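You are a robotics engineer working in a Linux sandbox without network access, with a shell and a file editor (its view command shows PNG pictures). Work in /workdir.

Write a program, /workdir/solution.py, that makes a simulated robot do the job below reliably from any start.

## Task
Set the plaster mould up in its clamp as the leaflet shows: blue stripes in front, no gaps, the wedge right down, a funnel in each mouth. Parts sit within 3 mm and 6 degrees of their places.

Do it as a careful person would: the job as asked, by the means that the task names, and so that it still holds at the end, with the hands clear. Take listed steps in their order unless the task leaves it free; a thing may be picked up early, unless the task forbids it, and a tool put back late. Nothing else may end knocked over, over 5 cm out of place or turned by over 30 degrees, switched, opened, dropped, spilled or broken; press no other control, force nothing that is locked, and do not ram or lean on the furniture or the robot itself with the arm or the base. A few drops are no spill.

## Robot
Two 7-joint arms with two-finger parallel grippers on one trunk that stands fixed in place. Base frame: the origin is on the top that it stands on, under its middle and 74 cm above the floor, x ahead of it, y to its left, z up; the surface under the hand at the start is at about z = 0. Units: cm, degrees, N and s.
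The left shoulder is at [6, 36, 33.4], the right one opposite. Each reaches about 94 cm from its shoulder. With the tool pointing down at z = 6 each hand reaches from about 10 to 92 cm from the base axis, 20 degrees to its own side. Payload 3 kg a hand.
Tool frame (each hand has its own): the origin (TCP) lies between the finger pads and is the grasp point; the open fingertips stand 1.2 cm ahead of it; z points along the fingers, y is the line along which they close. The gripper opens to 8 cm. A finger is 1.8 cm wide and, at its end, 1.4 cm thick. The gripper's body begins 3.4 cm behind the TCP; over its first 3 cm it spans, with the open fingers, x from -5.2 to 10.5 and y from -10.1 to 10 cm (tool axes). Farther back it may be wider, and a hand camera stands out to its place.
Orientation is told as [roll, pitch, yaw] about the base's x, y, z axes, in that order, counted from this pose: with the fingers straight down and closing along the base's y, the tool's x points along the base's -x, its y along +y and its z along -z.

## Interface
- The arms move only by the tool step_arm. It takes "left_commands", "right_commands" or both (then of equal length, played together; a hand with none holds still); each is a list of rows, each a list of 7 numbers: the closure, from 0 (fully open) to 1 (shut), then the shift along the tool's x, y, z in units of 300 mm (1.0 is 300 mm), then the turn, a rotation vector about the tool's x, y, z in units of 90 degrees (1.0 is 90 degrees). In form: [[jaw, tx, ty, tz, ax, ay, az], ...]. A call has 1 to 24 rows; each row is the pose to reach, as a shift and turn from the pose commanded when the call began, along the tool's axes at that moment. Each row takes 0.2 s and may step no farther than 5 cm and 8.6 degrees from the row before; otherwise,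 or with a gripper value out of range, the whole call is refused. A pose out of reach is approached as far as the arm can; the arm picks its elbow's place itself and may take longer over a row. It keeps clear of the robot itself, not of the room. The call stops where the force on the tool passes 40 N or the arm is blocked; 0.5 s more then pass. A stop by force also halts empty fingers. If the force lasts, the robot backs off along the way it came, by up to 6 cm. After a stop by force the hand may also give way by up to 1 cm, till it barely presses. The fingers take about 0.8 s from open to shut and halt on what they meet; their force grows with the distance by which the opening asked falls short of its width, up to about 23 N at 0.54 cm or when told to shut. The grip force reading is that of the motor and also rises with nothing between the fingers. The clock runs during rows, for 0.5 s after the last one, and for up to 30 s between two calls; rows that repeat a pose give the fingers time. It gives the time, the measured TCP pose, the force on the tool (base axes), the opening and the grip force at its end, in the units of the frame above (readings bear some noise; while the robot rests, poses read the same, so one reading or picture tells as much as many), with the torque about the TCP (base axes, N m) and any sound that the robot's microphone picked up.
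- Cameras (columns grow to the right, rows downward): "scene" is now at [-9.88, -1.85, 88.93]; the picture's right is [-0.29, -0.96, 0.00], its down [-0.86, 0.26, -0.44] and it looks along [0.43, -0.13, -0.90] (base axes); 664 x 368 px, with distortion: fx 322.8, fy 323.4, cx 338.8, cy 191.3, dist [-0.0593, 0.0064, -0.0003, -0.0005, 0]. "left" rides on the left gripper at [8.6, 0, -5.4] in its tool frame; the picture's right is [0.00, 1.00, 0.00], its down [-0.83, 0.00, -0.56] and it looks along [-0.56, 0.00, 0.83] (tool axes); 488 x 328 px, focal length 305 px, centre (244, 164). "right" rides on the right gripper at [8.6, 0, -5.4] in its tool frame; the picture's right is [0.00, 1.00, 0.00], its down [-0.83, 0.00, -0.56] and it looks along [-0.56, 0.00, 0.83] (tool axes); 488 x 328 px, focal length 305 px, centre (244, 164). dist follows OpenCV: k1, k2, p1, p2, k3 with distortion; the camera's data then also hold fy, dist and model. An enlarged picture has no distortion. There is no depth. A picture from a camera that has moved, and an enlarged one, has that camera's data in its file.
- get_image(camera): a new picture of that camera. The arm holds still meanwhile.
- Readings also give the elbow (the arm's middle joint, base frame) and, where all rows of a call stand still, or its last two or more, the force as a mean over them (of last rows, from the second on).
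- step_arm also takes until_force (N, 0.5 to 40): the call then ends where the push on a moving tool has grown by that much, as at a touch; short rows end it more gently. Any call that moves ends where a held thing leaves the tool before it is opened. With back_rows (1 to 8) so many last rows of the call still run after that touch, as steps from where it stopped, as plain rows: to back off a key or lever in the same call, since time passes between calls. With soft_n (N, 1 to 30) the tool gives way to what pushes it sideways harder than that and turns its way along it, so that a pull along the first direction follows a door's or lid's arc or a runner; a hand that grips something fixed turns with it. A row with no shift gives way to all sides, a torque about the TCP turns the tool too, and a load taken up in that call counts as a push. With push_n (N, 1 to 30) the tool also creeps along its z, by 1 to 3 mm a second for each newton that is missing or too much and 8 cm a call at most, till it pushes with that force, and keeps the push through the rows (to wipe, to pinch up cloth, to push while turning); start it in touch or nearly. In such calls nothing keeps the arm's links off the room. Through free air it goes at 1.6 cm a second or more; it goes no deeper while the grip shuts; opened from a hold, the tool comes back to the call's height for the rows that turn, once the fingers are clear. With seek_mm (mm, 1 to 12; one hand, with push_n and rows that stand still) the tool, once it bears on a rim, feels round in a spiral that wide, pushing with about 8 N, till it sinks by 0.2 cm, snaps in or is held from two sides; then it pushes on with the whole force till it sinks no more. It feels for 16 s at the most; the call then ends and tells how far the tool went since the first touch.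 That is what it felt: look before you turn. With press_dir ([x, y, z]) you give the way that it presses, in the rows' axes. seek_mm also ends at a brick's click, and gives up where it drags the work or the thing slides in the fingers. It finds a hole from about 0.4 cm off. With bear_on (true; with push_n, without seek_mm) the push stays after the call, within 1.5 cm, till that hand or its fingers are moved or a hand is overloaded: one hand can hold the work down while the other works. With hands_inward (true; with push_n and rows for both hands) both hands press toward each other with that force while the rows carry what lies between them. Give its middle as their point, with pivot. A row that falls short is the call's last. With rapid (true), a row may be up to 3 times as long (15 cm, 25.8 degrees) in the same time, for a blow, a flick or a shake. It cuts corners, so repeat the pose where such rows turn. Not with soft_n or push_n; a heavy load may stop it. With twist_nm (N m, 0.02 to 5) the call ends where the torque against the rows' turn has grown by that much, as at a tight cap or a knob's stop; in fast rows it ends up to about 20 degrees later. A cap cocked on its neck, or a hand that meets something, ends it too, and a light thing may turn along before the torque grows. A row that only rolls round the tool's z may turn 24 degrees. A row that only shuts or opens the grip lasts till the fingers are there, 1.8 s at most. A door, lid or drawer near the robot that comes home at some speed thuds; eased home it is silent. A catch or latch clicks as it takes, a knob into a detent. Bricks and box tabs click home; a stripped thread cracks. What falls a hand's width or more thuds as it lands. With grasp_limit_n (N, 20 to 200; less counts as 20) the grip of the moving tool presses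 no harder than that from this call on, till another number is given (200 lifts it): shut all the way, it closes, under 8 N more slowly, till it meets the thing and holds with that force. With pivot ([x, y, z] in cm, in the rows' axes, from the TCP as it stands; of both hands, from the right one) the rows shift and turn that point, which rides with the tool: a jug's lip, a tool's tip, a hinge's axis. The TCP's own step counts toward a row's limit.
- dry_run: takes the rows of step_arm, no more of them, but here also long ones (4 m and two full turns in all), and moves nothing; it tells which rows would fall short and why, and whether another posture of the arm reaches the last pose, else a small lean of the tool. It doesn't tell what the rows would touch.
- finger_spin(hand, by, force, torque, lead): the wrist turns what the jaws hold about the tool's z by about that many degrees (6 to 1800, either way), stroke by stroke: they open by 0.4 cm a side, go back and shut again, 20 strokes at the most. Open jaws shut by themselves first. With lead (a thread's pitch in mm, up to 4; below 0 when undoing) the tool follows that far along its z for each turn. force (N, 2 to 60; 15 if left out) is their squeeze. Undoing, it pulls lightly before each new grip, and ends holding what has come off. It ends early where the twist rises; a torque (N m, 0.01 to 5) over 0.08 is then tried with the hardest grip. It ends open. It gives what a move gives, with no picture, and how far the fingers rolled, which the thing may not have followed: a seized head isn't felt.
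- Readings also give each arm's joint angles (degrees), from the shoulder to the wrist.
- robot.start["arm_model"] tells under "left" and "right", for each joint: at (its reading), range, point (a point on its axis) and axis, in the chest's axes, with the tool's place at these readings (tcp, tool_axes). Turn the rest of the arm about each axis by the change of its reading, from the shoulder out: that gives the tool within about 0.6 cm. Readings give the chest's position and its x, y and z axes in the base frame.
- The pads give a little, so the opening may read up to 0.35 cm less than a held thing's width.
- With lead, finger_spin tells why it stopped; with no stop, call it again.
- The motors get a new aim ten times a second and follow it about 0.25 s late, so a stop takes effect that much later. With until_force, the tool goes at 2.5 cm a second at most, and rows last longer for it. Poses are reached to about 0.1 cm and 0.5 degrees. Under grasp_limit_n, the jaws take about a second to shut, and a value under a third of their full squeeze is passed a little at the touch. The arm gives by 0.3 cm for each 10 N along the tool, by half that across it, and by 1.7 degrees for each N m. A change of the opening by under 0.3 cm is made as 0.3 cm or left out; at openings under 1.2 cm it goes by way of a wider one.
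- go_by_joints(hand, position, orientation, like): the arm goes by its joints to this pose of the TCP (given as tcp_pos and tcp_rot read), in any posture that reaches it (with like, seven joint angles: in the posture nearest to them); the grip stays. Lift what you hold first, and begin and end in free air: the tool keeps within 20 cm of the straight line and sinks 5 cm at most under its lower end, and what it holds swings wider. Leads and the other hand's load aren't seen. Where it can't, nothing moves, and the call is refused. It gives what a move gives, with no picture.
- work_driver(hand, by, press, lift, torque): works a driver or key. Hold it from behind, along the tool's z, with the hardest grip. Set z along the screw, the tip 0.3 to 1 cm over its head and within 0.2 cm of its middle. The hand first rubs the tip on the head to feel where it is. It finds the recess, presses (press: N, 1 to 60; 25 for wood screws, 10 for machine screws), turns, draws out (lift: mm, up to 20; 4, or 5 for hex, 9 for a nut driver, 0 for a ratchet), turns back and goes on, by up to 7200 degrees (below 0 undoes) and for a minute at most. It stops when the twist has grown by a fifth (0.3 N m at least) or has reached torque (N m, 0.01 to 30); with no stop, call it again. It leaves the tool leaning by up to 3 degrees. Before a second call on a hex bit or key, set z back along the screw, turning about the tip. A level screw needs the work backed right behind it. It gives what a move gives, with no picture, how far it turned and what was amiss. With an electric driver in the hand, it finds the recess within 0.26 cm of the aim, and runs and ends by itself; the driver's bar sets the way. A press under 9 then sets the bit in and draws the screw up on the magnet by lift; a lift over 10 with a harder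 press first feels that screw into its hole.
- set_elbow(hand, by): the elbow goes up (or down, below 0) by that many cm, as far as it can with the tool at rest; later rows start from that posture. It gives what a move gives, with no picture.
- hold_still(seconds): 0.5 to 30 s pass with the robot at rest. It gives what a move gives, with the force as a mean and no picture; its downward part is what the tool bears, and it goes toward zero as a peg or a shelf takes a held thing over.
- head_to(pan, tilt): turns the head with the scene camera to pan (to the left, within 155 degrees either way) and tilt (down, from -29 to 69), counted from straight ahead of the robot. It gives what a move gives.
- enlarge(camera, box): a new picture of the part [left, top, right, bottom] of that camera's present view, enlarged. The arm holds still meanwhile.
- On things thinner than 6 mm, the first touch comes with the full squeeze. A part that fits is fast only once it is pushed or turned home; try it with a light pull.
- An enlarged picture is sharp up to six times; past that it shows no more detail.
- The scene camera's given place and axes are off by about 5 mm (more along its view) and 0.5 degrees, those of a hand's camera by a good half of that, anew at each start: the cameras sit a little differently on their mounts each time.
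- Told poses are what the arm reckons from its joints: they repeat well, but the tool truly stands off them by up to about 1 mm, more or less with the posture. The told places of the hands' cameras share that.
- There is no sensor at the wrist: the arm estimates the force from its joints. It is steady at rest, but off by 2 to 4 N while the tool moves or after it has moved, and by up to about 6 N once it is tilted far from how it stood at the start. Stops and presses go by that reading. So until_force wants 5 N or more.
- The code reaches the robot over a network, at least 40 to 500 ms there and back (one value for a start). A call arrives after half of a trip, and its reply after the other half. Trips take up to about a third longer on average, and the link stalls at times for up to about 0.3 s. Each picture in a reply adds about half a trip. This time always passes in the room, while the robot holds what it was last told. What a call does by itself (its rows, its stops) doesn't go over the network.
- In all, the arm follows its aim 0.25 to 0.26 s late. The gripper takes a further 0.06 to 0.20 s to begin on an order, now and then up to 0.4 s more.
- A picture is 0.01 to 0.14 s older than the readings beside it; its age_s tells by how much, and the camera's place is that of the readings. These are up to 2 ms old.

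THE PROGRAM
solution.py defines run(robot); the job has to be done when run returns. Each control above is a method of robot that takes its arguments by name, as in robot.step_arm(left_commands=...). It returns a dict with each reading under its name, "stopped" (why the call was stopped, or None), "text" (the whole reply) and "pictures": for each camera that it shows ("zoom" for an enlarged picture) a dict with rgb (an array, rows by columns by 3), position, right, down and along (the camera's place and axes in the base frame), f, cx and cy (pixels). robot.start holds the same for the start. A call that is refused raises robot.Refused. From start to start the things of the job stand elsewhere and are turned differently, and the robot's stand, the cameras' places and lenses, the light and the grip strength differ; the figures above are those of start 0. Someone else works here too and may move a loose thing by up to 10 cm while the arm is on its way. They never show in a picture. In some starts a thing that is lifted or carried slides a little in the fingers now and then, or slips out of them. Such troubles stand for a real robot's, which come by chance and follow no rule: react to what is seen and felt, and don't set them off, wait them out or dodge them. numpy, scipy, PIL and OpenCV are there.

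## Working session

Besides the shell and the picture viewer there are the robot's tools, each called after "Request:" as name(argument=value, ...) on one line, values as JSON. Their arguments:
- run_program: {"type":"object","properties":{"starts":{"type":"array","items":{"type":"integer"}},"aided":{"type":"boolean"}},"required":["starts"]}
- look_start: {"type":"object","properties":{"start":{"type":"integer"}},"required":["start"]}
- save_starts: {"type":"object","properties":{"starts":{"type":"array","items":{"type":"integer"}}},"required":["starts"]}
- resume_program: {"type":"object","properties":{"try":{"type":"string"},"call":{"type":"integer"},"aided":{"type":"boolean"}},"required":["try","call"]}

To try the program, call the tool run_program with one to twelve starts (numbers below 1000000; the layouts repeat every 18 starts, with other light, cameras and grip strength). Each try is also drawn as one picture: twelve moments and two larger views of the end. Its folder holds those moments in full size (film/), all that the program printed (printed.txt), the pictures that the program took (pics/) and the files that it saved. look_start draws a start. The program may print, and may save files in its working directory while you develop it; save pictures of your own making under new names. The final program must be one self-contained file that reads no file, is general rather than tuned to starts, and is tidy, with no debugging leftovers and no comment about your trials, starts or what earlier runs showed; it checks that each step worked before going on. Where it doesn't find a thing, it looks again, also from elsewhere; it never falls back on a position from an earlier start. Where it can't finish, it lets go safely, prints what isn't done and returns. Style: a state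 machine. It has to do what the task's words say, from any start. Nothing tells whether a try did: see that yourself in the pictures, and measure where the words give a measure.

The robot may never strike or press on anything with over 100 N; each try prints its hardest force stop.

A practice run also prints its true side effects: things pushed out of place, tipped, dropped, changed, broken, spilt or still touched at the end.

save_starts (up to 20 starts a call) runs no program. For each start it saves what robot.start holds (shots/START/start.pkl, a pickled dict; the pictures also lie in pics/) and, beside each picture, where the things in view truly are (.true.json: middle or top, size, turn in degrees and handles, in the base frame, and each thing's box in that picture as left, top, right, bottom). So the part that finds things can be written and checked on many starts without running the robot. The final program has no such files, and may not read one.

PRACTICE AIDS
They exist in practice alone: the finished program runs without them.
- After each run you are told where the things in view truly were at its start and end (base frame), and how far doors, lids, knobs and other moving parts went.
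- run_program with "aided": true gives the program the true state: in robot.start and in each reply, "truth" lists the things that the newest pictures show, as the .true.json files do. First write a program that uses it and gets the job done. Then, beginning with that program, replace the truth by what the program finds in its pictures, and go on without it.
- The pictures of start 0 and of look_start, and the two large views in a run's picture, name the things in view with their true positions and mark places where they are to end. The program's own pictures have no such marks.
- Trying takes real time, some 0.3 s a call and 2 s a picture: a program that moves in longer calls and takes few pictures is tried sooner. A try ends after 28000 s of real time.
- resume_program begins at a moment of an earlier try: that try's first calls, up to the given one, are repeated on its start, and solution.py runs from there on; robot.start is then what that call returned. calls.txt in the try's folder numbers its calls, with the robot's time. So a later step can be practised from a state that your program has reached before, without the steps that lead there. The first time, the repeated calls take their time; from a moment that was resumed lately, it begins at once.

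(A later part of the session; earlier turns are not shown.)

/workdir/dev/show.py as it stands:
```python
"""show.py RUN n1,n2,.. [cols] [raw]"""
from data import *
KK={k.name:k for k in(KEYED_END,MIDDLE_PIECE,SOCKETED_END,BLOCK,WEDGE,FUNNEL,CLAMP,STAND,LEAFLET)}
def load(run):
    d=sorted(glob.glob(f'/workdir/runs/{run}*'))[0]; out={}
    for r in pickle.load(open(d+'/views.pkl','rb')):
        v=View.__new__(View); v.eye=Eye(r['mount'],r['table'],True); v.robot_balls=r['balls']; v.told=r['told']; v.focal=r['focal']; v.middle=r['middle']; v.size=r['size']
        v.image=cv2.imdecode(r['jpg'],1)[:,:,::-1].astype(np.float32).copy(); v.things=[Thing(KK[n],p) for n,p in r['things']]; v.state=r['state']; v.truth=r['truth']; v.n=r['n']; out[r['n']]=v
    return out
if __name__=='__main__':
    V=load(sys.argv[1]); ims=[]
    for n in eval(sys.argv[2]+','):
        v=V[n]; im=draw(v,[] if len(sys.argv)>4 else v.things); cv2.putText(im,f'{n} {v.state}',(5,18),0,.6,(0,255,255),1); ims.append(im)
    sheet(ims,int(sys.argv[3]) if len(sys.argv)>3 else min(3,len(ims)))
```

```bash
cd /workdir && cat src/40_vision.py src/45_finding.py
```

```text
# ---------------------------------------------------------------- pictures and pose fitting

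# Each paint as ranges of its tint, counted from the table's.
PAINTS = {
    "cream": ((-0.14, 0.08), (-0.42, -0.05), (-0.25, 0.0)),
    "paper": ((-0.12, 0.12), (-0.50, -0.14), (-0.30, -0.05)),
    "slate": ((-0.12, 0.14), (-0.80, -0.33), (-0.40, -0.15)),
    "wood": ((-0.50, -0.06), (0.04, 0.75), (-0.10, 0.22)),
    "brown": ((-0.22, 0.22), (0.14, 1.30), (0.07, 0.70)),
    "red": ((0.30, 1.80), (0.25, 2.20), (0.30, 2.00)),
    "yellow": ((-2.60, -0.28), (0.22, 2.80), (-0.07, 0.45)),
}
PALE_PAINTS = ("cream", "paper", "yellow")
LEVEL = (5.0, 5.0, 0.001, 0.01, 0.01, 45.0)
ABOUT_LEVEL = (5.0, 5.0, 0.3, 0.4, 0.4, 45.0)
NEARBY = (0.2, 0.2, 0.001, 0.01, 0.01, 1.0)
NUDGED = (0.2, 0.2, 0.1, 0.001, 0.001, 0.001)
UNTURNED = (5.0, 5.0, 0.001, 0.01, 0.01, 0.01)
FIXED = (0.001,) * 6
SLID_IN_JAWS = (0.03, 0.1, 1.0, 0.01, 0.01, 0.01)
TURNED_IN_JAWS = (1.0, 0.1, 1.0, 1.0, 15.0, 1.0)
ANY_WAY = (5.0, 5.0, 2.0, 15.0, 15.0, 45.0)
MOUNT_SPREAD = (0.3, 0.3, 0.4, 0.35, 0.35, 0.35)


def twisted(twist):
    return frame(twist[:3], rotation_matrix(twist[3:]))


def tint(rgb):
    """Logarithms of red and blue against green, of red against blue, and of red against green."""
    return np.log(rgb + 4.0) @ np.array([[1, 1, 1], [-2, 0, -1], [1, -1, 0]], np.float32)


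@dataclass
class Eye:
    """What is learnt about one camera: how it truly sits on its mount, and the tint the table has for it."""
    mount: np.ndarray = field(default_factory=lambda: np.zeros(6))
    table: np.ndarray = None
    calibrated: bool = False
    failures: int = 0
    blind: bool = False


class View:
    """One picture without distortion, or several enlargements of the same sight pasted together."""

    def __init__(self, eye, told, pictures, robot_balls):
        first = pictures[0]
        self.eye, self.told, self.robot_balls = eye, told, robot_balls
        self.focal = max(picture["f"] for picture in pictures)
        self.middle = np.array([first["cx"], first["cy"]]) * self.focal / first["f"]
        self.size = (np.array(first["rgb"].shape[1::-1]) * self.focal / first["f"]).astype(int)
        image = self.enlarged(first)
        for picture in pictures[1:]:
            tile = self.enlarged(picture)
            inside = cv2.erode((tile.min(2) > 0).astype(np.uint8), None, iterations=2)[..., None]
            x, y, width, height = cv2.boundingRect(inside)
            part, tile, inside = (array[y:y + height, x:x + width] for array in (image, tile, inside))
            gain = cv2.blur(part * inside + 1e-3, (61, 61)) / cv2.blur(tile * inside + 1e-3, (61, 61))
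            np.copyto(part, tile * gain, where=inside > 0)
        self.image = cv2.GaussianBlur(image, (0, 0), 0.7)
        if eye.table is None:
            ground = np.stack(np.meshgrid(np.arange(10, 46), np.arange(-60, 61, 2), [0.0]), -1).reshape(-1, 3)
            eye.table = np.median(tint(self.colours(self.project(ground[self.sees(ground, ())]))), axis=0)

    def enlarged(self, picture):
        scale = self.focal / picture["f"]
        corner = self.middle - scale * np.array([picture["cx"], picture["cy"]]) + (scale - 1) / 2
        return cv2.warpAffine(picture["rgb"].astype(np.float32) + 0.5, np.c_[scale * np.eye(2), corner], tuple(self.size))

    @property
    def pose(self):
        return self.told @ twisted(self.eye.mount)

    def project(self, points):
        local = apply(inverse(self.pose), points)
        return self.middle + self.focal * local[..., :2] / np.maximum(local[..., 2:], 0.01)

    def shows(self, points, margin=4):
        pixels = self.project(points)
        return ((pixels > margin) & (pixels < self.size - margin)).all(-1) & (not self.eye.blind)

    def footprint(self, area, level):
        """The bounds of that part of an area on a level which lies in the picture, or None."""
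        places = np.stack(np.meshgrid(*(np.linspace(low, high, 40) for low, high in area), [level]), -1).reshape(-1, 3)
        shown = places[self.shows(places), :2]
        return bounds(shown) if len(shown) else None

    def colours(self, pixels):
        if pixels.size == 0:
            return np.zeros((*pixels.shape[:-1], 3))
        grid = (pixels - 0.5).astype(np.float32).reshape(len(pixels), -1, 2)
        found = cv2.remap(self.image, grid, None, cv2.INTER_LINEAR, borderMode=cv2.BORDER_REPLICATE)
        return found.reshape(*pixels.shape[:-1], 3)

    def painted(self, colours, paint):
        shade = tint(colours) - self.eye.table
        low, high = np.transpose(PAINTS[paint])
        glaring = (colours.max(-1) > 250) & (paint in PALE_PAINTS)
        return ((shade > low) & (shade < high)).all(-1) | glaring

    def sees(self, points, cover):
        """Which points lie in the picture with neither the robot nor the given things in front of them."""
        eye = self.pose[:3, 3]
        rays, balls = points - eye, self.robot_balls[:, :3] - eye
        nearest = np.clip(rays @ balls.T / (rays * rays).sum(1, keepdims=True), 0, 1)[..., None] * rays[:, None]
        seen = self.shows(points) & (np.linalg.norm(nearest - balls, axis=2) > self.robot_balls[:, 3]).all(1)
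        for thing in cover:
            if seen.any():
                back = inverse(thing.pose)
                seen[seen] = ~thing.kind.shape.hides(apply(back, points[seen]), apply(back, eye))
        return seen

    def outline(self, thing, cover):
        """Indices of the thing's edge points that should show as edges."""
        shape = thing.kind.shape
        sight = unit(apply(inverse(thing.pose), self.pose[:3, 3]) - shape.points)
        facing = np.einsum("nij,nj->ni", shape.normals, sight)
        rim = facing.prod(1) < 0
        chosen = np.flatnonzero(rim | (shape.sharp & (facing.min(1) > 0.12)))
        return chosen[self.sees(apply(thing.pose, shape.points[chosen]), [thing, *cover])]

    def find_edges(self, points, tangents, reach):
        """For each edge point: where the nearest clear edge lies within reach (cm), its normal and its contrast."""
        pixels = self.project(points)
        along = unit(self.project(points + 0.01 * tangents) - pixels)
        across = along[:, ::-1] * (-1, 1)
        span = max(2.0, reach * self.focal / np.linalg.norm(points.mean(0) - self.pose[:3, 3]))
        offsets = np.arange(-np.ceil(span) - 1.5, np.ceil(span) + 1.6, 0.5)
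        line = pixels[:, None] + offsets[:, None] * across[:, None]
        profile = sum(self.colours(line + side * along[:, None]) for side in (-2, 0, 2)) / 3
        slope = np.linalg.norm(profile[:, 4:] - profile[:, :-4], axis=2) / np.sqrt(profile[:, 2:-2].mean(2) / 100 + 0.1)
        before, here, after, offsets = slope[:, :-2], slope[:, 1:-1], slope[:, 2:], offsets[3:-3]
        merit = ((here > before) & (here >= after)) * np.minimum(here, 30) * np.exp(-1.4 * (offsets / span) ** 2)
        best = np.arange(len(points)), merit.argmax(1)
        fine = 0.25 * (before - after)[best] / np.minimum((before - 2 * here + after)[best], -1e-6)
        return pixels + (offsets[best[1]] + fine)[:, None] * across, across, here[best] * (merit[best] > 0), span


def alignment(things, views, cover, spread, reaches, axes=np.eye(3), eye=None):
    """The motion that lays the edges of a rigid group of things on those of the pictures.

    spread tells how freely the group may shift and turn along the axes; a given eye has its mount fitted as well.
    """
    middle, twist = frame(things[0].centre, axes), np.zeros(6)
    stiffness = np.r_[spread, MOUNT_SPREAD if eye else np.full(6, 1e-6)] ** -2.0

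    def motion():
        return middle @ twisted(twist) @ inverse(middle)

    for reach in reaches:
        group, matches = [Thing(thing.kind, motion() @ thing.pose) for thing in things], []
        for view, (thing, now) in itertools.product(views, zip(things, group)):
            chosen = view.outline(now, [*cover, *(other for other in group if other is not now)])
            if len(chosen):
                points, tangents = now.kind.shape.points[chosen], now.kind.shape.tangents[chosen]
                found = view.find_edges(apply(now.pose, points), tangents @ now.pose[:3, :3].T, reach)
                matches.append((view, apply(thing.pose, points), *found))
        for _ in range(3):
            now, normal = motion(), np.diag(stiffness)
            pull = stiffness * np.r_[twist, eye.mount if eye else np.zeros(6)]
            for view, unmoved, pixels, across, contrast, span in matches:
                points = apply(now, unmoved)
                local = apply(inverse(view.pose), points)
                misses = ((view.project(points) - pixels) * across).sum(1)
                slope = np.c_[across, -(across * local[:, :2]).sum(1) / local[:, 2]] * view.focal / local[:, 2:]
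                in_axes = slope @ view.pose[:3, :3].T @ axes
                jacobian = np.c_[in_axes, np.radians(np.cross((points - (now @ middle)[:3, 3]) @ axes, in_axes)),
                                 -slope, -np.radians(np.cross(local, slope))]
                weights = np.clip((contrast - 6) / 20, 0, 1) / (1 + (misses / max(0.6, span / 4)) ** 2) / 2
                normal += jacobian.T @ (weights[:, None] * jacobian)
                pull += jacobian.T @ (weights * misses)
            step = np.linalg.solve(normal, -pull)
            twist = twist + step[:6]
            if eye:
                eye.mount = eye.mount + step[6:]
    return motion()


def fit(thing, views, cover, spread=LEVEL, reaches=(0.8, 0.5, 0.3, 0.15), **options):
    return Thing(thing.kind, alignment([thing], views, cover, spread, reaches, **options) @ thing.pose)


def edges_found(thing, view, chosen, slack=0.08):
    """For each chosen edge point of the thing, from 0 to 1, whether the picture has an edge there."""
    if not len(chosen):
        return np.zeros(0)
    points = apply(thing.pose, thing.kind.shape.points[chosen])
    pixels, _, contrast, span = view.find_edges(points, thing.kind.shape.tangents[chosen] @ thing.pose[:3, :3].T, 2 * slack)
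    return np.clip((contrast - 5) / 8, 0, 1) * (np.linalg.norm(pixels - view.project(points), axis=1) < max(1.2, span / 2))


def misfit(thing, view, chosen):
    """How many of the chosen edge points of the thing have a clear edge of the picture beside them rather than on them."""
    if not len(chosen):
        return 0.0
    points = apply(thing.pose, thing.kind.shape.points[chosen])
    pixels, _, contrast, _ = view.find_edges(points, thing.kind.shape.tangents[chosen] @ thing.pose[:3, :3].T, 0.3)
    misses = ((pixels - view.project(points)) ** 2).sum(1)
    return np.clip((contrast - 6) / 20, 0, 1) @ (misses / (misses + 1))


def evidence(thing, view, cover):
    """How well the thing's edges and paint agree with the picture, and the share of it that should be in sight."""
    shape, eye = thing.kind.shape, apply(inverse(thing.pose), view.pose[:3, 3])
    facing = (shape.skin_normals * unit(eye - shape.skin)).sum(1)
    front = (facing > 0.15) & ~shape.hides(shape.skin, eye)
    skin, weights = apply(thing.pose, shape.skin[front]), facing[front]
    seen, found = view.sees(skin, cover), edges_found(thing, view, view.outline(thing, cover))
    if len(found) < 8 or not seen.any():
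        return 0.0, 0.0
    painted = np.average(view.painted(view.colours(view.project(skin[seen])), thing.kind.colour), weights=weights[seen])
    return found.mean() * min(1.0, painted / 0.7), np.average(seen, weights=weights)


def agreement(thing, views, cover, enough=0.5):
    """How well the pictures show the thing at its place or very near it, from 0 to 1."""
    views = [view for view in views if view.shows(apply(thing.pose, thing.kind.shape.skin[::10])).any()]
    rated = [evidence(fit(thing, [view], cover, NEARBY, (0.4, 0.2)), view, cover) for view in views]
    in_sight = sum(share for _, share in rated)
    return sum(score * share for score, share in rated) / max(in_sight, (enough * in_sight) ** 0.5, 1e-6)


def stripe_shows(thing, view, cover):
    """1 if a mould piece's blue stripe is where it should be, -1 if it is not, 0 if that place is out of sight."""
    stripe = apply(thing.pose, [(x, -WIDTH / 2, STRIPE) for x in np.linspace(-1, 1, 7)])
    stripe = stripe[view.sees(stripe, cover) & (unit(stripe - view.pose[:3, 3]) @ thing.pose[:3, 1] > 0.25)]
    if len(stripe) < 3:
        return 0
    across = np.array([-1.0, -0.12, 0, 0.12, 1.0])[:, None] * thing.pose[:3, 2]
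    warmth = tint(view.colours(view.project(stripe[:, None] + across)))[..., 1]
    return 1 if np.median(warmth[:, [0, 4]].min(1) - warmth[:, 1:4].min(1)) > 0.3 else -1


def identify(thing, views, cover):
    """The lookalike of the thing that the pictures show, and by how many cm of edges it beats the next.

    A mould piece is told by its stripe as well; the two sides of the wedge differ only in the slope of its top.
    """
    def support(guess, view):
        guess = fit(guess, [view], cover, NEARBY, (0.3, 0.15))
        chosen = view.outline(guess, cover)
        edges = 0.3 * (2 * edges_found(guess, view, chosen, slack=0.06) - 1).sum()
        if guess.kind in MOULD_KINDS:
            return edges + 4 * stripe_shows(guess, view, cover)
        return (edges - misfit(guess, view, chosen)) / 2

    guesses = [fit(guess, views, cover, ANY_WAY, (0.3, 0.15)) for guess in lookalikes(thing)]
    supports = np.array([sum(support(guess, view) for view in views) for guess in guesses])
    return guesses[supports.argmax()], supports.max() - np.sort(np.r_[supports, -np.inf])[-2]
# ---------------------------------------------------------------- finding things

CELL, DIRECTIONS = 0.25, 12
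TABLE = np.array([(-4.0, 72.0), (-100.0, 100.0)])


def resting(kind, up, base=0.0):
    """Pose of a thing with the given direction of its own upward, its centre over the origin and its foot at base."""
    up = unit(up)
    rotation = turn(unit(np.cross(up, EZ)) if abs(up[2]) < 1 else EX, angle_of(up, EZ))
    x, y, _ = rotation @ kind.shape.centre
    return frame((-x, -y, base - (kind.shape.corners @ rotation[2]).min()), rotation)


class Template:
    """The level outline by which a thing that rests one way up is known from above."""

    def __init__(self, kind, up=EZ, base=0.0, level=None, band=0.8, yaws=(0, 360), tries=2, odds=1.0, bare=()):
        self.kind, self.pose, self.tries, self.odds, shape = kind, resting(kind, up, base), tries, odds, kind.shape
        self.bare = apply(self.pose, np.reshape(bare, (-1, 3)))[:, :2]
        points, skin, rotation = apply(self.pose, shape.points), apply(self.pose, shape.skin), self.pose[:3, :3]
        tangents, upward = shape.tangents @ rotation.T, shape.normals @ rotation[2]
        above = apply(inverse(self.pose), (0, -1, 500))
        on_top = (shape.skin_normals @ rotation[2] > 0.3) & ~shape.hides(shape.skin, above)
        self.level = np.median(skin[on_top, 2]) if level is None else level
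        edge = (upward.max(1) > 0.05) & (shape.sharp | (upward.min(1) <= 0.05)) & ~shape.hides(shape.points, above)
        edge = self.spread(edge & (np.abs(points[:, 2] - self.level) < band) & (np.abs(tangents[:, 2]) < 0.95), 50)
        self.outline, self.slopes = points[edge, :2], np.degrees(np.arctan2(tangents[edge, 1], tangents[edge, 0]))
        self.inside = skin[self.spread(on_top & (np.abs(skin[:, 2] - self.level) < band), 16), :2]
        self.radius = np.linalg.norm(np.r_[self.outline, self.inside, self.bare], axis=1).max()
        self.yaws = np.arange(*yaws, min(12.0, 36 / self.radius))

    @staticmethod
    def spread(mask, count):
        chosen = np.flatnonzero(mask)
        return chosen[np.linspace(0, len(chosen) - 1, min(count, len(chosen))).astype(int)]

    def flatten(self, view, area):
        """The picture as it lies on this template's level, and the place of each of its cells."""
        xs, ys = (np.arange(low - self.radius - 1, high + self.radius + 1, CELL) for low, high in area)
        places = np.stack(np.meshgrid(xs, ys, [self.level], indexing="ij"), -1)[:, :, 0]
        pixels = view.project(places)
        steps = [np.gradient(pixels, axis=axis) / 4 for axis in (0, 1)]
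        flat = sum(view.colours(pixels + a * steps[0] + b * steps[1]) for a in (-1, 1) for b in (-1, 1)) / 4
        return flat, view.shows(places), places

    def match(self, view, area):
        """Likely poses within the area, the best first."""
        area = view.footprint(area, self.level)
        if area is None:
            return []
        flat, shown, places = self.flatten(view, area)
        paint = (view.painted(flat, self.kind.colour) & shown).astype(np.uint8)
        if paint.sum() < 20:
            return []
        gx, gy = (cv2.Sobel(flat, -1, *order) / 4 / np.sqrt(flat.mean(2, keepdims=True) / 100 + 0.1) for order in ((0, 1), (1, 0)))
        xx, xy, yy = (gx * gx).sum(2), (gx * gy).sum(2), (gy * gy).sum(2)
        angles = np.radians(np.arange(DIRECTIONS) * 180 / DIRECTIONS).astype(np.float32)
        across = [np.sqrt(np.abs(xx * s * s - 2 * xy * s * c + yy * c * c)) for s, c in zip(np.sin(angles), np.cos(angles))]
        strength = [np.clip((across[i] - 1.6 * across[i - DIRECTIONS // 2] - 3) / 4, 0, 5) for i in range(DIRECTIONS)]
        answers = [np.rint((a + cv2.dilate(a, None)) / 2).astype(np.uint8) for a in strength]
        margin = int(self.radius / CELL) + 2
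        rows, columns = np.array(paint.shape) - 2 * margin

        def window(image, offset):
            i, j = margin + np.rint(offset / CELL).astype(int)
            return image[i:i + rows, j:j + columns]

        best, best_yaw = np.zeros((rows, columns), np.int16), np.zeros((rows, columns))
        for yaw in self.yaws:
            spin = turn(EZ, yaw)[:2, :2].T
            directions = np.rint((self.slopes + yaw) * DIRECTIONS / 180).astype(int) % DIRECTIONS
            edges = sum(window(answers[d], offset) for d, offset in zip(directions, self.outline @ spin))
            painted = sum(window(paint, offset) for offset in self.inside @ spin).astype(np.int16)
            score = edges * (painted - sum(window(paint, offset) for offset in self.bare @ spin))
            best_yaw[score > best] = yaw
            best = np.maximum(best, score)
        share = best / (5 * len(self.outline) * len(self.inside))
        peaks, poses = np.argwhere((best == cv2.dilate(best, np.ones((7, 7)))) & (share > 0.2)), []
        for i, j in sorted(peaks, key=lambda peak: -share[tuple(peak)])[:200]:
            pose = frame((*places[i + margin, j + margin, :2], 0), turn(EZ, best_yaw[i, j])) @ self.pose
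            if all(distance(pose, other) > max(1.0, self.radius / 10) for other in poses):
                poses.append(pose)
        return poses


FACING, HALF, ROUND = (-140, -40), (0, 180), (0, 1)
WEDGE_SLANT, FUNNEL_SIDE = unit((10.4, 0, -1.29)), unit((0.92, 0, 0.39))
TEMPLATES = [
    Template(LEAFLET, base=0.7, level=1.2, band=2.5, yaws=FACING, tries=8, bare=[(x, -2, 0) for x in np.linspace(-20, 20, 14)]),
    Template(CLAMP, level=1.4, band=1.1, yaws=FACING), Template(STAND, yaws=HALF),
    Template(MIDDLE_PIECE, yaws=HALF, tries=8), Template(KEYED_END, tries=10), Template(BLOCK, yaws=HALF, tries=3),
    Template(WEDGE, base=0.5), Template(WEDGE, -WEDGE_SLANT), Template(FUNNEL, base=0.9, yaws=ROUND, tries=8),
    Template(FUNNEL, FUNNEL_SIDE, level=1.8, band=1.8, tries=4, odds=0.9),
    Template(FUNNEL, -EZ, level=1.0, band=1.2, yaws=ROUND, odds=0.8), Template(KEYED_END, EX, odds=0.85),
    Template(MIDDLE_PIECE, EX, odds=0.85), Template(WEDGE, EY, odds=0.85), Template(WEDGE, -EY, odds=0.85),
    *(Template(kind, up, yaws=HALF, odds=0.8) for kind, up in (
        (MIDDLE_PIECE, EY), (MIDDLE_PIECE, -EZ), (KEYED_END, -EX), (KEYED_END, EY), (KEYED_END, -EZ), (BLOCK, EX), (BLOCK, EY))),
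]


def overlap(thing, others, allowed=0.7):
    solid = [other.boxes for other in others if STAND not in (thing.kind, other.kind)]
    return bool(solid) and thing.kind.boxes.gap(thing.pose, Boxes.joined(solid))[0] < -allowed


def settle_on(guess, view, cover):
    """The best of several fits from near a rough guess; long things have many parallel edges to mistake."""
    starts = [guess, Thing(WEDGE, about(guess.centre, EZ, 180) @ guess.pose)] if guess.kind is WEDGE else [guess]
    if guess.kind.shape.radius > 8:
        starts = [Thing(guess.kind, guess.pose @ frame((x, y, 0))) for x in (-1, 0, 1) for y in np.arange(-1.5, 1.6, 0.5)]
    spread = ABOUT_LEVEL if guess.kind.shape.radius > 8 else LEVEL
    fits = [fit(start, [view], cover, spread, reaches=(0.7, 0.4, 0.2)) for start in starts]
    return max(((evidence(thing, view, cover)[0], thing) for thing in fits), key=lambda pair: pair[0])


def sightings(views, kinds, area, known, intrusion):
    """What single pictures seem to show resting on the table, no deeper in known things than the intrusion."""
    for view, template in itertools.product(views, [template for template in TEMPLATES if template.kind in kinds]):
        guesses = (Thing(template.kind, pose) for pose in template.match(view, area))
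        guesses = (guess for guess in guesses if not overlap(guess, known, intrusion)
                   and view.sees(apply(guess.pose, guess.kind.shape.corners), known).any())
        for guess in itertools.islice(guesses, template.tries):
            yield *settle_on(guess, view, known), template.odds, view


def discover(views, wanted, area, known, bar=0.45, credit=lambda thing: 1):
    """The wanted kinds of things, at most as often as they are listed, that the pictures show in the area."""
    candidates = [(odds * credit(thing), thing) for score, thing, odds, _ in sightings(views, wanted, area, known, 1.2) if score > 0.35]
    rated, wanted, found = [(odds * agreement(thing, views, known), odds, thing) for odds, thing in candidates], list(wanted), []
    for score, odds, thing in sorted(rated, key=lambda candidate: -candidate[0]):
        others = known + found
        if score > 0.3 and thing.kind in wanted and not overlap(thing, others):
            if odds * agreement(thing, views, others, enough=0.3 * len(views) ** 0.5) > bar:
                wanted.remove(thing.kind)
                found.append(thing)
    return found


def tumbled(views, kind, area, known, credit):
    """A thing that lies askew on or against others, found by shaking and fitting what looks a little like it."""
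    dice = np.random.default_rng(len(views))

    def rated(start, view):
        thing = fit(start, [other for other in views if other.shows(start.centre)], known, ANY_WAY)
        possible = not overlap(thing, known) and apply(thing.pose, kind.shape.corners)[:, 2].min() > -0.7
        return credit(thing) * agreement(thing, views, known, enough=1.2) if possible else 0, thing, view

    def shaken(thing, view):
        nearer = dice.choice([0, 4]) * abs(dice.normal()) * unit(view.pose[:3, 3] - thing.centre)
        twist = np.r_[dice.normal(0, 0.6, 3) + nearer, dice.normal(0, dice.choice([8, 25]), 3)]
        return rated(Thing(kind, frame(thing.centre) @ twisted(twist) @ frame(-thing.centre) @ thing.pose), view)

    pool = [rated(thing, view) for score, thing, _, view in sightings(views, [kind], area, known, 4) if score > 0.2]
    for breadth in (12, 8, 6, 4, 3, 2, 2):
        best = []
        for entry in sorted(pool, key=lambda entry: -entry[0]):
            if all(mismatch(entry[1], other) > 2 for _, other, _ in best):
                best.append(entry)
        pool = best[:breadth] + [shaken(thing, view) for _, thing, view in best[:breadth] for _ in range(10)]
    return [thing for score, thing, _ in sorted(pool, key=lambda entry: -entry[0])[:1] if score > 0.62]


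def calibrate_on(clamp, eye, views, cover):
    """Fit the camera's mount and the clamp's place to several views; returns the clamp and how well they all agree."""
    eye.mount = np.zeros(6)
    clamp = settle_on(clamp, views[0], cover)[1]
    seen = [settle_on(clamp, view, cover)[1] for view in views]
    points = [CLAMP.shape.points[view.outline(thing, cover)] for thing, view in zip(seen, views)]
    pixels = [view.project(apply(thing.pose, edge)) for thing, view, edge in zip(seen, views, points)]

    def misses(values):
        eye.mount, pose = values[3:], on_table(*values[:3])
        errors = [view.project(apply(pose, edge)) - aim for view, edge, aim in zip(views, points, pixels)]
        return np.r_[np.concatenate(errors).ravel() / 2, 3 * eye.mount / MOUNT_SPREAD]

    values = least_squares(misses, np.r_[clamp.pose[:2, 3], heading(clamp.pose), eye.mount], loss="soft_l1").x
    eye.mount = values[3:]
    clamp = fit(Thing(CLAMP, on_table(*values[:3])), views, cover, LEVEL, (0.3, 0.2, 0.15, 0.1), eye=eye)
    return clamp, np.mean([evidence(clamp, view, cover)[0] for view in views])


def relocate(thing, view, cover):
    """The thing as a first close picture shows it, which may be a little off the place where it was seen from afar."""
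    starts = [Thing(thing.kind, shifted(thing.pose, (x, y, 0))) for x, y in ((0, 0), (1, 0), (-1, 0), (0, 1), (0, -1))]
    return max((settle_on(start, view, cover) for start in starts), key=lambda pair: pair[0])[1]


def settled(thing):
    """The thing's pose, with a funnel turned about its own axis so that its y is level."""
    if thing.kind is not FUNNEL:
        return thing.pose
    up = thing.pose[2, :3]
    return thing.pose @ frame(rotation=turn(EZ, np.degrees(np.arctan2(up[1], up[0])) if abs(up[2]) < 0.98 else 0))


def held_pose(thing, view, tool, cover):
    """Where a thing is in the jaws; it may have slid down or turned between the pads since it was last seen."""
    def attempt(drop, degrees, spread=TURNED_IN_JAWS):
        start = Thing(thing.kind, raised(tool @ frame(rotation=turn(EY, degrees)) @ inverse(tool) @ thing.pose, -drop))
        found = fit(start, [view], cover, spread, (0.5, 0.3, 0.15, 0.08), axes=axes)
        score, share = evidence(found, view, cover)
        return score * min(1.0, share / 0.25), found.pose

    level = unit(np.cross(tool[:3, 1], EZ))
    axes = np.transpose([level, tool[:3, 1], np.cross(level, tool[:3, 1])])
    (score, pose), turned = attempt(0, 0, SLID_IN_JAWS), attempt(0, 0)
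    score, pose = turned if turned[0] > score + 0.06 else (score, pose)
    if score < 0.75:
        starts = itertools.product(np.arange(-0.6, 3.7, 0.6), range(-30, 31, 10))
        rival = max((attempt(*start) for start in starts), key=lambda pair: pair[0])
        score, pose = rival if rival[0] > max(0.6, score + 0.15) else (score, pose)
    return pose if score > 0.5 else thing.pose


def offsets(thing, other):
    """How far points of the thing are from the same points of the other; a funnel may be turned about its axis."""
    points = np.array([(0, 0, 0), (0, 0, 4.0)]) if thing.kind is FUNNEL else thing.kind.shape.corners
    return apply(thing.pose, points) - apply(other.pose, points)


def mismatch(thing, other):
    return np.linalg.norm(offsets(thing, other), axis=1).max()


def in_place(thing, place, view, tolerance=0.35):
    """Whether a thing sits at the place; along the line of sight a picture tells that less well."""
    errors = np.array([offsets(Thing(thing.kind, thing.pose @ symmetry), place) for symmetry in symmetries(thing.kind)])
    sight = unit(place.centre - view.pose[:3, 3])
    return np.linalg.norm(errors - 0.6 * (errors @ sight)[..., None] * sight, axis=2).max(1).min() < tolerance


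def sits_well(part, views, cover, tolerance=0.35):
    """Whether the pictures show the part at its pose, and the wedge the right way round."""
    found = fit(part, views, cover, ANY_WAY, (0.5, 0.3, 0.15))
    found = identify(found, views, cover)[0] if part.kind is WEDGE else found
    return in_place(found, part, views[0], tolerance) and agreement(found, views, cover) > 0.35


def close_sights(thing, cover, earlier):
    """Sights for examining a thing: from the side, unhidden, showing two faces, and unlike the earlier views."""
    sights, facing = [], heading(thing.pose @ frame(rotation=turn(EZ, 90)))
    for bearing, elevation, reach in itertools.product(facing + np.arange(15, 360, 30), (42, 54, 66), (21, 27)):
        direction = turn(EZ, bearing) @ turn(EY, -elevation) @ EX
        points, eye = apply(thing.pose, thing.kind.shape.skin[::20]), thing.centre + reach * direction
        hidden = np.any([o.kind.shape.hides(apply(inverse(o.pose), points), apply(inverse(o.pose), eye)) for o in cover], 0).mean()
        alike = sum(max(0, 50 - angle_of(direction, view.pose[:3, 3] - thing.centre)) / 12 for view in earlier)
        askew = abs(abs(np.cos(np.radians(bearing - facing))) - 0.8)
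        sights.append((bearing, elevation, reach, 5 * hidden + alike + 2 * askew + abs(elevation - 48) / 15 + (reach - 21) / 10))
    return sorted(sights, key=lambda sight: sight[3])
```

```bash
cd /workdir && cat src/50_body.py src/55_robot.py; cat dev/debug.py dev/drops.py
```

```text
# ---------------------------------------------------------------- the robot's own body

HAND_CAMERA = frame((8.6, 0, -5.4), turn(EY, -34.2) @ turn(EZ, 90))
FULLY_OPEN, FINGERTIP = 8.0, 1.2
LOOKOUT, ASIDE = np.array([15.0, -35, 0, 115, 0, 95, -20]), np.array([-10.0, -35, 0, 115, 0, 95, -20])
MAST = plain_kind("camera mast", "", [
    brick(-5.2, 5.2, -5.2, 5.2, 0, 8), brick(-12, 8, -3, 3, 8, 12.5), brick(-5, 2, -2.2, 2.2, 12.5, 28),
    brick(-11, -1, -2.2, 2.2, 28, 50), brick(-16, -8, -2.5, 2.5, 50, 80)], spacing=5)
ARM_BASE = plain_kind("arm base", "", [brick(-15.5, 7.2, -9.5, 9.5, 0, 3), brick(-13, 1, -7.5, 7.5, 3, 14), lathe((6.5, 0), (6.5, 30))], spacing=5)
ARM_BASE.boxes = Boxes.joined([Boxes.spanning((-15.5, 7.2, -9.5, 9.5, 0, 3), (-13, 1, -7.5, 7.5, 3, 14)), column(6.5, 0, 30)])


def hand_boxes(width):
    """The gripper with its camera and wrist, in the tool frame."""
    half = width / 2
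    return Boxes.spanning(
        (-0.9, 0.9, half, half + 1.4, -2.0, FINGERTIP), (-0.9, 0.9, -half - 1.4, -half, -2.0, FINGERTIP),
        (-1.05, 1.05, half, half + 2.5, -3.4, -1.4), (-1.05, 1.05, -half - 2.5, -half, -3.4, -1.4),
        (-2.0, 2.0, -10.2, 10.2, -11.0, -3.4), (-5.2, -2.0, -1.7, 1.7, -8.2, -4.5), (8.0, 11.0, -1.3, 1.3, -8.5, -5.0),
        (2.0, 9.0, -0.7, 0.7, -10.0, -7.0), (-4.5, 4.5, -10.0, 10.0, -15.5, -11.0))


def finger_balls(tool, width):
    balls = np.array([(0, side * (width / 2 + radius), z, radius) for side in (-1, 1)
                      for z, radius in ((0.6, 1.6), (-0.8, 1.6), (-2.4, 2.0), (-3.8, 2.0))])
    return np.c_[apply(tool, balls[:, :3]), balls[:, 3]]


def arm_balls(chain, angles):
    """Balls (x, y, z, radius) that cover an arm from its shoulder to its flange, for a stack of postures."""
    links = chain.links(angles)
    elbow, wrist = (apply(links[..., i, :, :], chain.points[i][None]) for i in (3, 4))
    flange = apply(links[..., 6, :, :] @ chain.tool, [(0, 0, -16), (0, 0, -23)])
    shoulder = apply(links[..., 0, :, :], chain.shoulder + np.array([[-6], [0], [6]]) * chain.axes[1])
    upper = chain.shoulder + np.array([[0.25], [0.5], [0.75], [1.0]]) * (elbow - chain.shoulder)
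    fore = elbow + np.array([[0.2], [0.4], [0.6], [0.8], [1.0]]) * (wrist - elbow)
    centres = np.concatenate([shoulder, upper, fore, flange], -2)
    radii = np.array([7.5, 7.5, 7.5, 8.0, 8.0, 9.0, 10.0, 9.0, 8.0, 9.5, 10.5, 9.0, 6.0, 7.5])
    return np.concatenate([centres, np.broadcast_to(radii[:, None], (*centres.shape[:-1], 1))], -1)


def ball_gap(balls, others):
    spans = np.linalg.norm(balls[..., :, None, :3] - others[..., None, :, :3], axis=-1)
    return (spans - balls[..., :, None, 3] - others[..., None, :, 3]).min((-1, -2))


def gap_to_balls(boxes, balls):
    return (boxes.gap_to_points(balls[..., :3]) - balls[..., 3]).min(-1)
# ---------------------------------------------------------------- driving the robot

ROW_TIME = 0.2


class Trouble(Exception):
    """Something did not go as planned."""


class Rig:
    """The robot with its latest readings."""

    def __init__(self, robot):
        self.robot, self.readings = robot, dict(robot.start)
        chest = frame_of_axes(self.readings["chest position"], self.readings["chest axes"])
        self.hands = [Hand(self, side, Chain(self.readings["arm_model"][side], chest)) for side in HANDS]
        self.head_eye = Eye()

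    def call(self, control, **arguments):
        try:
            reply = getattr(self.robot, control)(**arguments)
        except self.robot.Refused as refusal:
            raise Trouble(f"{control} was refused: {refusal}") from None
        self.readings.update(reply)
        return reply

    def balls(self):
        return np.vstack([part for hand in self.hands
                          for part in (finger_balls(hand.pose, hand.width), arm_balls(hand.chain, hand.angles))])

    def overview(self, pan):
        """A sharp picture of the table from the head, pasted together from enlargements."""
        self.call("head_to", pan=pan, tilt=62)
        self.call("hold_still", seconds=0.5)
        height, width = self.robot.start["pictures"]["scene"]["rgb"].shape[:2]
        boxes = [(0, 0, 1, 1)] + [(x, y, x + 0.32, y + 0.34) for x in (0.08, 0.34, 0.6) for y in (0.1, 0.38, 0.66)]
        pictures = [self.call("enlarge", camera="scene", box=box.tolist())["pictures"]["zoom"]
                    for box in np.multiply(boxes, (width, height) * 2).astype(int)]
        told = frame_of_axes(pictures[0]["position"], [pictures[0][axis] for axis in ("right", "down", "along")])
        return View(self.head_eye, told, pictures, self.balls())


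class Hand:
    def __init__(self, rig, side, chain):
        self.rig, self.side, self.chain = rig, side, chain
        self.base = Thing(ARM_BASE, frame((*chain.shoulder[:2], 0)))
        self.eye, self.closure, self.aside = Eye(), 0.0, ASIDE
        self.shunned, self.refused = [], []

    @property
    def other(self):
        return next(hand for hand in self.rig.hands if hand is not self)

    def reading(self, name):
        return np.array(self.rig.readings[f"{self.side}_{name}"], float)

    @property
    def pose(self):
        rotation = Rotation.from_euler("xyz", self.reading("tcp_rot"), degrees=True).as_matrix()
        return frame(self.reading("tcp_pos"), rotation @ TOOL_DOWN)

    @property
    def angles(self):
        return self.reading("joint angles")

    @property
    def width(self):
        return float(self.reading("gripper_width"))

    @property
    def gripping(self):
        return self.closure == 1 and self.width > 0.5

    @property
    def astray(self):
        """How far the tool is from its place at the side."""
        return distance(self.pose, self.chain.tool_pose(self.aside))

    def make_way_for(self, point):
        """Choose the place at the side so that the other arm can work at the point."""
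        self.aside = np.r_[np.clip(self.chain.bearing(point) - 50, -70, ASIDE[0]), ASIDE[1:]]

    def shuns(self, pose):
        """Whether the pose is like one that the arm could not get to."""
        return any(distance(pose, other) < 3 and angle_between(pose, other) < 12 for other in self.shunned)

    def balks_at(self, path):
        """Whether a path of postures leads through the middle of a swing that the robot has refused."""
        return any(np.abs(path - (a + b) / 2).max(1).min() < min(25, 0.35 * np.abs(b - a).max()) for a, b in self.refused)

    def send(self, poses, **options):
        """Take the tool through the poses, one a row; tells whether nothing stopped it."""
        changes = inverse(self.pose) @ poses
        rows = np.c_[np.full(len(poses), self.closure), changes[:, :3, 3] / 30, rotation_vector(changes[:, :3, :3]) / 90]
        return not self.rig.call("step_arm", **{f"{self.side}_commands": rows.tolist()}, **options)["stopped"]

    def glide(self, goal, speed=8.0, **options):
        """Go straight towards the goal at the speed (cm/s), or faster if it is far."""
        return self.send(way_between(self.pose, goal, max(ROW_TIME * speed, distance(self.pose, goal) / 23.9)), **options)

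    def trace(self, poses):
        """Go along a way of poses, in parts short enough to keep to it well."""
        return all(self.send(part) for part in np.array_split(poses, len(poses) // 16 + 1))

    def reach(self, goal, speed=2.5, force=8):
        """Go straight towards the goal until something pushes back; tells whether the tool got there."""
        return self.glide(goal, speed, until_force=force) and distance(self.pose, goal) < 0.5

    def swing(self, angles):
        """Go by the joints to the posture; tells whether the robot took that on."""
        goal = self.chain.tool_pose(angles)
        orientation = Rotation.from_matrix(goal[:3, :3] @ TOOL_DOWN).as_euler("xyz", degrees=True)
        try:
            reply = self.rig.call("go_by_joints", hand=self.side, position=goal[:3, 3].tolist(),
                                  orientation=orientation.tolist(), like=angles.tolist())
        except Trouble:
            self.refused.append((self.angles, angles))
            return False
        if reply["stopped"] or distance(self.pose, goal) > 2:
            raise Trouble(f"the {self.side} arm was stopped on its way: {reply['stopped']}")
        return True

    def set_jaws(self, width):
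        self.closure = float(np.clip(1 - width / FULLY_OPEN, 0, 1))
        self.rig.call("step_arm", **{f"{self.side}_commands": [[self.closure, 0, 0, 0, 0, 0, 0]] * 2})

    def look(self):
        self.rig.call("hold_still", seconds=0.5)
        picture = self.rig.call("get_image", camera=self.side)["pictures"][self.side]
        return View(self.eye, self.pose @ HAND_CAMERA, [picture], self.rig.balls())
import time as _t, pickle as _p, traceback as _tb
np.set_printoptions(precision=2,suppress=True,linewidth=200)
_F=open('log.txt','w'); _N=[0,0]; _J=[None]; _VIEWS=[]; _TR=[None]
def L(*a): print(*a,file=_F,flush=True)
_print=print
def print(*a,**k):
    if 'file' in k: return _print(*a,**k)
    _print('!!',*a,file=_F,flush=True); _T.append((len(_J[0].bench.done),' '.join(map(str,a)).replace('Trouble: ','').replace('the ','')[:70]))
    if len(_T)>4 and len(set(_T[-5:]))==1 and 'slid' not in _T[-1][1]: raise RuntimeError('loop')
_T=[]
_call=Rig.call
def call(self,c,**a):
    _N[0]+=1
    try: r=_call(self,c,**a)
    except Trouble as e: L('  REFUSED',_N[0],e,{k:np.round(v,1).tolist() if k!='hand' else v for k,v in a.items() if 'commands' not in k},[h.angles.tolist() for h in self.hands]); raise
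    if r.get('truth'): _TR[0]=r['truth']
    if c in('step_arm','go_by_joints'):
        h=a.get('hand') or ('left' if 'left_commands' in a else 'right'); o={k:v for k,v in a.items() if k in('until_force','push_n','soft_n')}
        d='' if c!='step_arm' else np.array(a[h+'_commands'][-1][1:4])*30
        dq=np.abs(np.array(a['like'])-r[h+'_joint angles']).max().round() if 'like' in a else ''
        L(f"  #{_N[0]} t{r['clock']:.0f} {c[:4]} {h[0]} {d}{dq} {o or ''} p{r[h+'_tcp_pos']} r{r[h+'_tcp_rot']} F{r[h+'_force']} w{r[h+'_gripper_width']} {r['stopped'] or ''} {('q'+str(np.round(r[h+'_joint angles']).astype(int).tolist())) if 'like' in a else ''}", r['text'][:300].replace('\n','|') if r['stopped'] and _N[1]<0 else '')
    return r
Rig.call=call
_look=Hand.look
def look(self):
    v=_look(self); import copy; c=copy.copy(v); c.n=_N[0]; c.image=cv2.imencode('.jpg',v.image[:,:,::-1].clip(0,255).astype('uint8'),[1,95])[1]; _VIEWS.append(c); c.truth=_TR[0]; L(f"  #{_N[0]} look F{self.reading('force')} p{self.reading('tcp_pos')}"); return v
Hand.look=look
_over=Rig.overview
def overview(self,pan):
    v=_over(self,pan); import copy; c=copy.copy(v); c.n=_N[0]; c.image=cv2.imencode('.jpg',v.image[:,:,::-1].clip(0,255).astype('uint8'),[1,92])[1]; _VIEWS.append(c); c.truth=_TR[0]; return v
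Rig.overview=overview
def rel(t):
    b=_J[0].bench; T=inverse(b.clamp.pose)@t.pose
    return f"{t.kind.name[:6]}{T[:3,3]}{Rotation.from_matrix(T[:3,:3]).as_euler('xyz',degrees=True).round(1)}"
def vs_truth(t):
    c=[x for x in _TR[0] or [] if np.linalg.norm(t.centre-x['centre'])<3]
    if not c: return ''
    x=min(c,key=lambda x:np.linalg.norm(t.centre-x['centre'])); e=t.centre+(0.15*t.pose[:3,0] if t.kind in(KEYED_END,MIDDLE_PIECE) else 0)-x['centre']
    return f" ERR{e} dyaw{(heading(t.pose)-x['yaw']+180)%360-180:.1f} {x['name'][:6]} tilt{x['tilt']}"
def _wrap(name):
    f=getattr(Job,name)
    def g(self,*a):
        _J[0]=self; t0=_t.time()
        if name not in('check_hold','calibrate'): L(f'== {name} #{_N[0]}')
        g0=self.move.grasp if self.move else None; c0=self.bench.clamp.pose if self.bench.clamp else None
        was=a[0].eye.calibrated if name=='calibrate' else False
        try: r=f(self,*a)
        finally:
            if name=='check_hold': m=self.move; d=inverse(m.grasp)@g0; L('   hold d',d[:3,3],rotation_vector(d[:3,:3]).round(1),vs_truth(m.thing))
            for v in _VIEWS if not(name=='calibrate' and was) else ():
                if not hasattr(v,'things'): v.things=[(t.kind.name,t.pose) for t in self.bench.things()[3:]]; v.state=name; v.mount=v.eye.mount
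        m=self.move
        if name=='calibrate' and not was: L('  mount',a[0].side,a[0].eye.mount,'clamp',self.bench.clamp.pose[:3,3],round(heading(self.bench.clamp.pose),2))
        if name=='survey':
            for t in self.bench.props+self.bench.loose: L('  ',rel(t))
        if name in('choose','replan') and m and m.grasp is not None: L(f"  {_t.time()-t0:.0f}s step{STEPS.index(self.step)} {m.hand.side} {rel(m.thing)} {'final' if m.final else 'aside' if m.width else 'SHOVE'}{m.goal[:2,3].round()} cost{m.cost:.1f} grasp{m.grasp[:3,3]} z{m.grasp[:3,2]} x{m.grasp[:3,0]}")
        if name in('examine','approach'): L('  ',rel(m.thing),vs_truth(m.thing))
        if name in('lower','verify'): L('   clamp',self.bench.clamp.pose[:3,3],round(heading(self.bench.clamp.pose),2))
        return r
    setattr(Job,name,g)
for _n in 'draw_back survey choose examine approach shove grip carry put_aside lower slide release press verify tick_off inspect recover replan finish give_up check_hold calibrate'.split(): _wrap(_n)
def _logged(name,fmt):
    f=globals()[name]
    def g(*a,**k):
        r=f(*a,**k); s=fmt(a,r)
        if s: L('   ',name,s)
        return r
    globals()[name]=g
import sys as _s
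_logged('calibrate_on',lambda a,r:f'{r[1]:.2f} n{len(a[2])}')
_logged('identify',lambda a,r:f'{r[0].kind.name} margin {r[1]:.1f}')
_logged('agreement',lambda a,r:f'{a[0].kind.name} {r:.2f}' if _s._getframe(2).f_code.co_name in('examine','approach','verify','calibrate','sits_well') else '')
_logged('in_place',lambda a,r:f'{rel(a[0])} {mismatch(*a[:2]):.2f} {r} {vs_truth(a[0])}')
_logged('tumbled',lambda a,r:f'{a[1].name} {[rel(t)+vs_truth(t) for t in r]}')
_run=run
def run(robot):
    t0=_t.time()
    try: _run(robot)
    except Exception: _print(_tb.format_exc()[-500:] if 'loop' not in _tb.format_exc()[-20:] else 'LOOP')
    finally:
        _p.dump([dict(n=v.n,jpg=v.image,told=v.told,focal=v.focal,middle=v.middle,size=v.size,balls=v.robot_balls,mount=getattr(v,'mount',v.eye.mount),table=v.eye.table,things=getattr(v,'things',[]),state=getattr(v,'state',''),truth=v.truth) for v in _VIEWS],open('views.pkl','wb'))
        j=_J[0]; _print(f'calls {_N[0]} done {len(j.bench.done)} troubles {j.troubles} moves {j.moves} real {_t.time()-t0:.0f}s {__import__('resource').getrusage(0).ru_maxrss//1024}MB',*(f'|{k[0]}:{k[1]}x{n}' for k,n in Counter(_T).items()))

_trace=Hand.trace; _D={}
def trace(self,poses):
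    if not _D:
        _D['dice']=np.random.default_rng(int(self.rig.robot.start['pictures']['scene']['rgb'].astype(int).sum())); _D['n']=0
        _D['at']=set(_D['dice'].choice([0,1,2,3,4,5,6,7,1,2,3,4,5,6,8,9,10,11,12],3,replace=False).tolist())
    _D['n']+=1
    if _D['n']-1 not in _D['at']: return _trace(self,poses)
    k=int(_D['dice'].uniform(.1,1)*len(poses))+1
    if not _trace(self,poses[:k]): return False
    m=_J[0].move; T=self.pose@inverse(m.grasp); L('  DROP',rel(Thing(m.thing.kind,T)))
    rest=np.concatenate([poses[k:k+4],poses[min(k+3,len(poses)-1)][None]]); self.closure=float(np.clip(1-(m.width+1.2)/8,0,1)); self.send(rest)
    self.rig.call('hold_still',seconds=1.0); self.reach(raised(self.pose,6)); self.set_jaws(0)
    return False
Hand.trace=trace
```

```bash
cd /workdir && grep -n "SHOVE\|!!" runs/030_start93/log.txt | cut -c1-220; echo; grep -n "SHOVE\|!!" runs/030_start115/log.txt | cut -c1-220; cat dev/scene.py; cat dev/s6.py | head -40
```

```text
30:!! Trouble: the right camera does not make out the clamp.
50:!! Trouble: the right camera does not make out the clamp.
90:!! Trouble: the right camera does not make out the clamp.
505:!! Trouble: the pressure block slipped from the jaws.
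542:  56s step5 left pressu[17.91  6.98  0.9 ][-89.6 -90.  -67.5] SHOVE[ 47. -13.] cost8.7 grasp[0.89 1.9  8.89] z[-0.95  0.31  0.  ] x[ 0.31  0.95 -0.  ]
554:  94s step5 left pressu[17.93  6.99  0.93][  19.4  -89.3 -176.4] SHOVE[ 47. -13.] cost8.6 grasp[0.73 1.92 8.91] z[-0.95  0.3  -0.01] x[0.3  0.95 0.  ]
563:!! Trouble: the pressure block has been moved.
589:  61s step5 left pressu[17.93  7.03  0.93][  19.4  -89.3 -176.4] SHOVE[ 47. -13.] cost8.6 grasp[0.73 1.92 8.91] z[-0.95  0.3  -0.01] x[0.3  0.95 0.  ]
601:  108s step5 left pressu[17.93  6.98  0.94][  20.1  -89.4 -177.2] SHOVE[ 47. -13.] cost8.7 grasp[0.75 1.92 8.91] z[-0.95  0.31 -0.01] x[0.31 0.95 0.  ]
649:  50s step5 left pressu[13.74  6.62  0.9 ][-91.6 -90.  -68.3] SHOVE[46. -9.] cost9.2 grasp[ 0.89  2.15 10.35] z[-0.95  0.31  0.  ] x[ 0.31  0.95 -0.  ]
661:  52s step5 left pressu[13.72  6.58  1.03][107.2 -88.9  93.9] SHOVE[46. -9.] cost9.2 grasp[ 0.78  2.27 10.32] z[-0.96  0.29  0.01] x[ 0.29  0.96 -0.  ]
709:!! Trouble: there is no way to take the pressure block.
744:!! Trouble: there is no way to take the pressure block.
779:!! Trouble: there is no way to take the pressure block.
814:!! Trouble: there is no way to take the pressure block.
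849:!! Trouble: there is no way to take the pressure block.

200:!! Trouble: the middle mould piece slipped from the jaws.
336:!! Trouble: the middle mould piece slipped from the jaws.
432:  21s step3 left middle[8.71 6.52 2.78][ 90.    0.  -96.3] SHOVE[47.  5.] cost7.6 grasp[-0.37  1.04 -3.06] z[ 0.31 -0.95 -0.03] x[ 0.95  0.31 -0.1 ]
444:  29s step3 left middle[0.98 7.31 2.78][90.1 -0.3 83.4] SHOVE[48. 13.] cost7.6 grasp[ 0.37  1.06 10.86] z[-0.31 -0.95  0.04] x[-0.94  0.31  0.11]
456:!! Trouble: the middle mould piece cannot be pushed.
483:  19s step3 left middle[-4.18  5.87  2.78][90.   0.  97.2] SHOVE[43. 25.] cost5.0 grasp[ 0.37  1.04 10.95] z[-0.31 -0.95 -0.04] x[-0.94  0.31 -0.12]
496:  27s step3 left middle[-4.23  5.96  2.82][89.8  0.4 96.5] SHOVE[43. 25.] cost5.0 grasp[ 0.36  0.97 10.95] z[-0.3  -0.95 -0.04] x[-0.95  0.3  -0.11]
508:!! Trouble: the middle mould piece cannot be pushed.
535:  35s step3 left middle[-4.22  5.9   2.82][89.8  0.4 96.5] SHOVE[43. 25.] cost5.0 grasp[-0.02  2.53 10.92] z[ 0.01 -1.   -0.  ] x[-0.99 -0.01 -0.11]
548:  38s step3 left middle[-5.16  5.65  2.83][89.8  0.7 99.4] SHOVE[43. 19.] cost4.7 grasp[-0.03  2.52 10.92] z[ 0.01 -1.   -0.  ] x[1.   0.01 0.  ]
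694:!! Trouble: the socketed mould end slid in the jaws.
from p1 import *
from show import load
def scene(run,n,ndone):
    V=load(run); n=min(V,key=lambda k:abs(k-n)); th=V[n].things; rig=FR(); B=Bench(rig); B.clamp=th[0]; B.surveyed=True; B.done=STEPS[:ndone]
    B.props=[t for t in th if t.kind in(LEAFLET,STAND)]; B.loose=[t for t in th[1+ndone:] if t.kind not in(LEAFLET,STAND)]
    for h in rig.hands: h.make_way_for(B.clamp.centre)
    return rig,B,V
from scene import *
def why(run,ndone,n=99999):
    rig,B,V=scene(run,n,ndone); st=STEPS[ndone]
    print(run,[(x.kind.name[:4],*x.centre.round(1).tolist()) for x in B.things()[3:] if x.kind is not FUNNEL][:1],[(x.kind.name[:4],*x.centre.round(1).tolist()) for x in B.props+B.loose if x.kind is not FUNNEL])
    return rig,B,V,st
def diag(rig,B,t):
    for h in rig.hands:
        P=B.planner(h,but=t); g=GRASPS[t.kind]; picks=t.pose@g.poses; c=g.costs+awkwardness(picks); u=np.flatnonzero(np.isfinite(c))
        gp=np.min([P.hand_gap(shifted(picks[u],s),hand_boxes(7.6)) for s in UPWARD],0)
        cr=P.crowding(picks[u],g.openings[u],UPWARD); ok=u[np.isfinite(cr)]
        print('  ',h.side,t.kind.name,len(u),'free',len(ok),'gap',gp.max().round(2),'reach',sum(P.above(picks[i])[1] is not None for i in ok[:60]),'shoves',[(m.goal[:2,3].round().tolist(),round(m.cost,1)) for m in itertools.islice(B.shoves(h,t),2)])
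if __name__=='__main__':
  ims=[]
  for run,nd in (('023_start38',4),('023_start44',5),('023_start45',3),('023_start76',0)):
    rig,B,V,st=why(run,nd)
    for t in B.loose:
        if family(t.kind) is family(st.kind): diag(rig,B,t); c=t.centre
    v=[v for v in V.values() if v.size[0]>1000][-1]; im=draw(v,B.props+B.loose); x,y=v.project(B.clamp.centre[None])[0].astype(int)
    ims.append(cv2.resize(im[max(0,y-230):y+230,max(0,x-350):x+350],(700,460)))
  sheet(ims,2)
```

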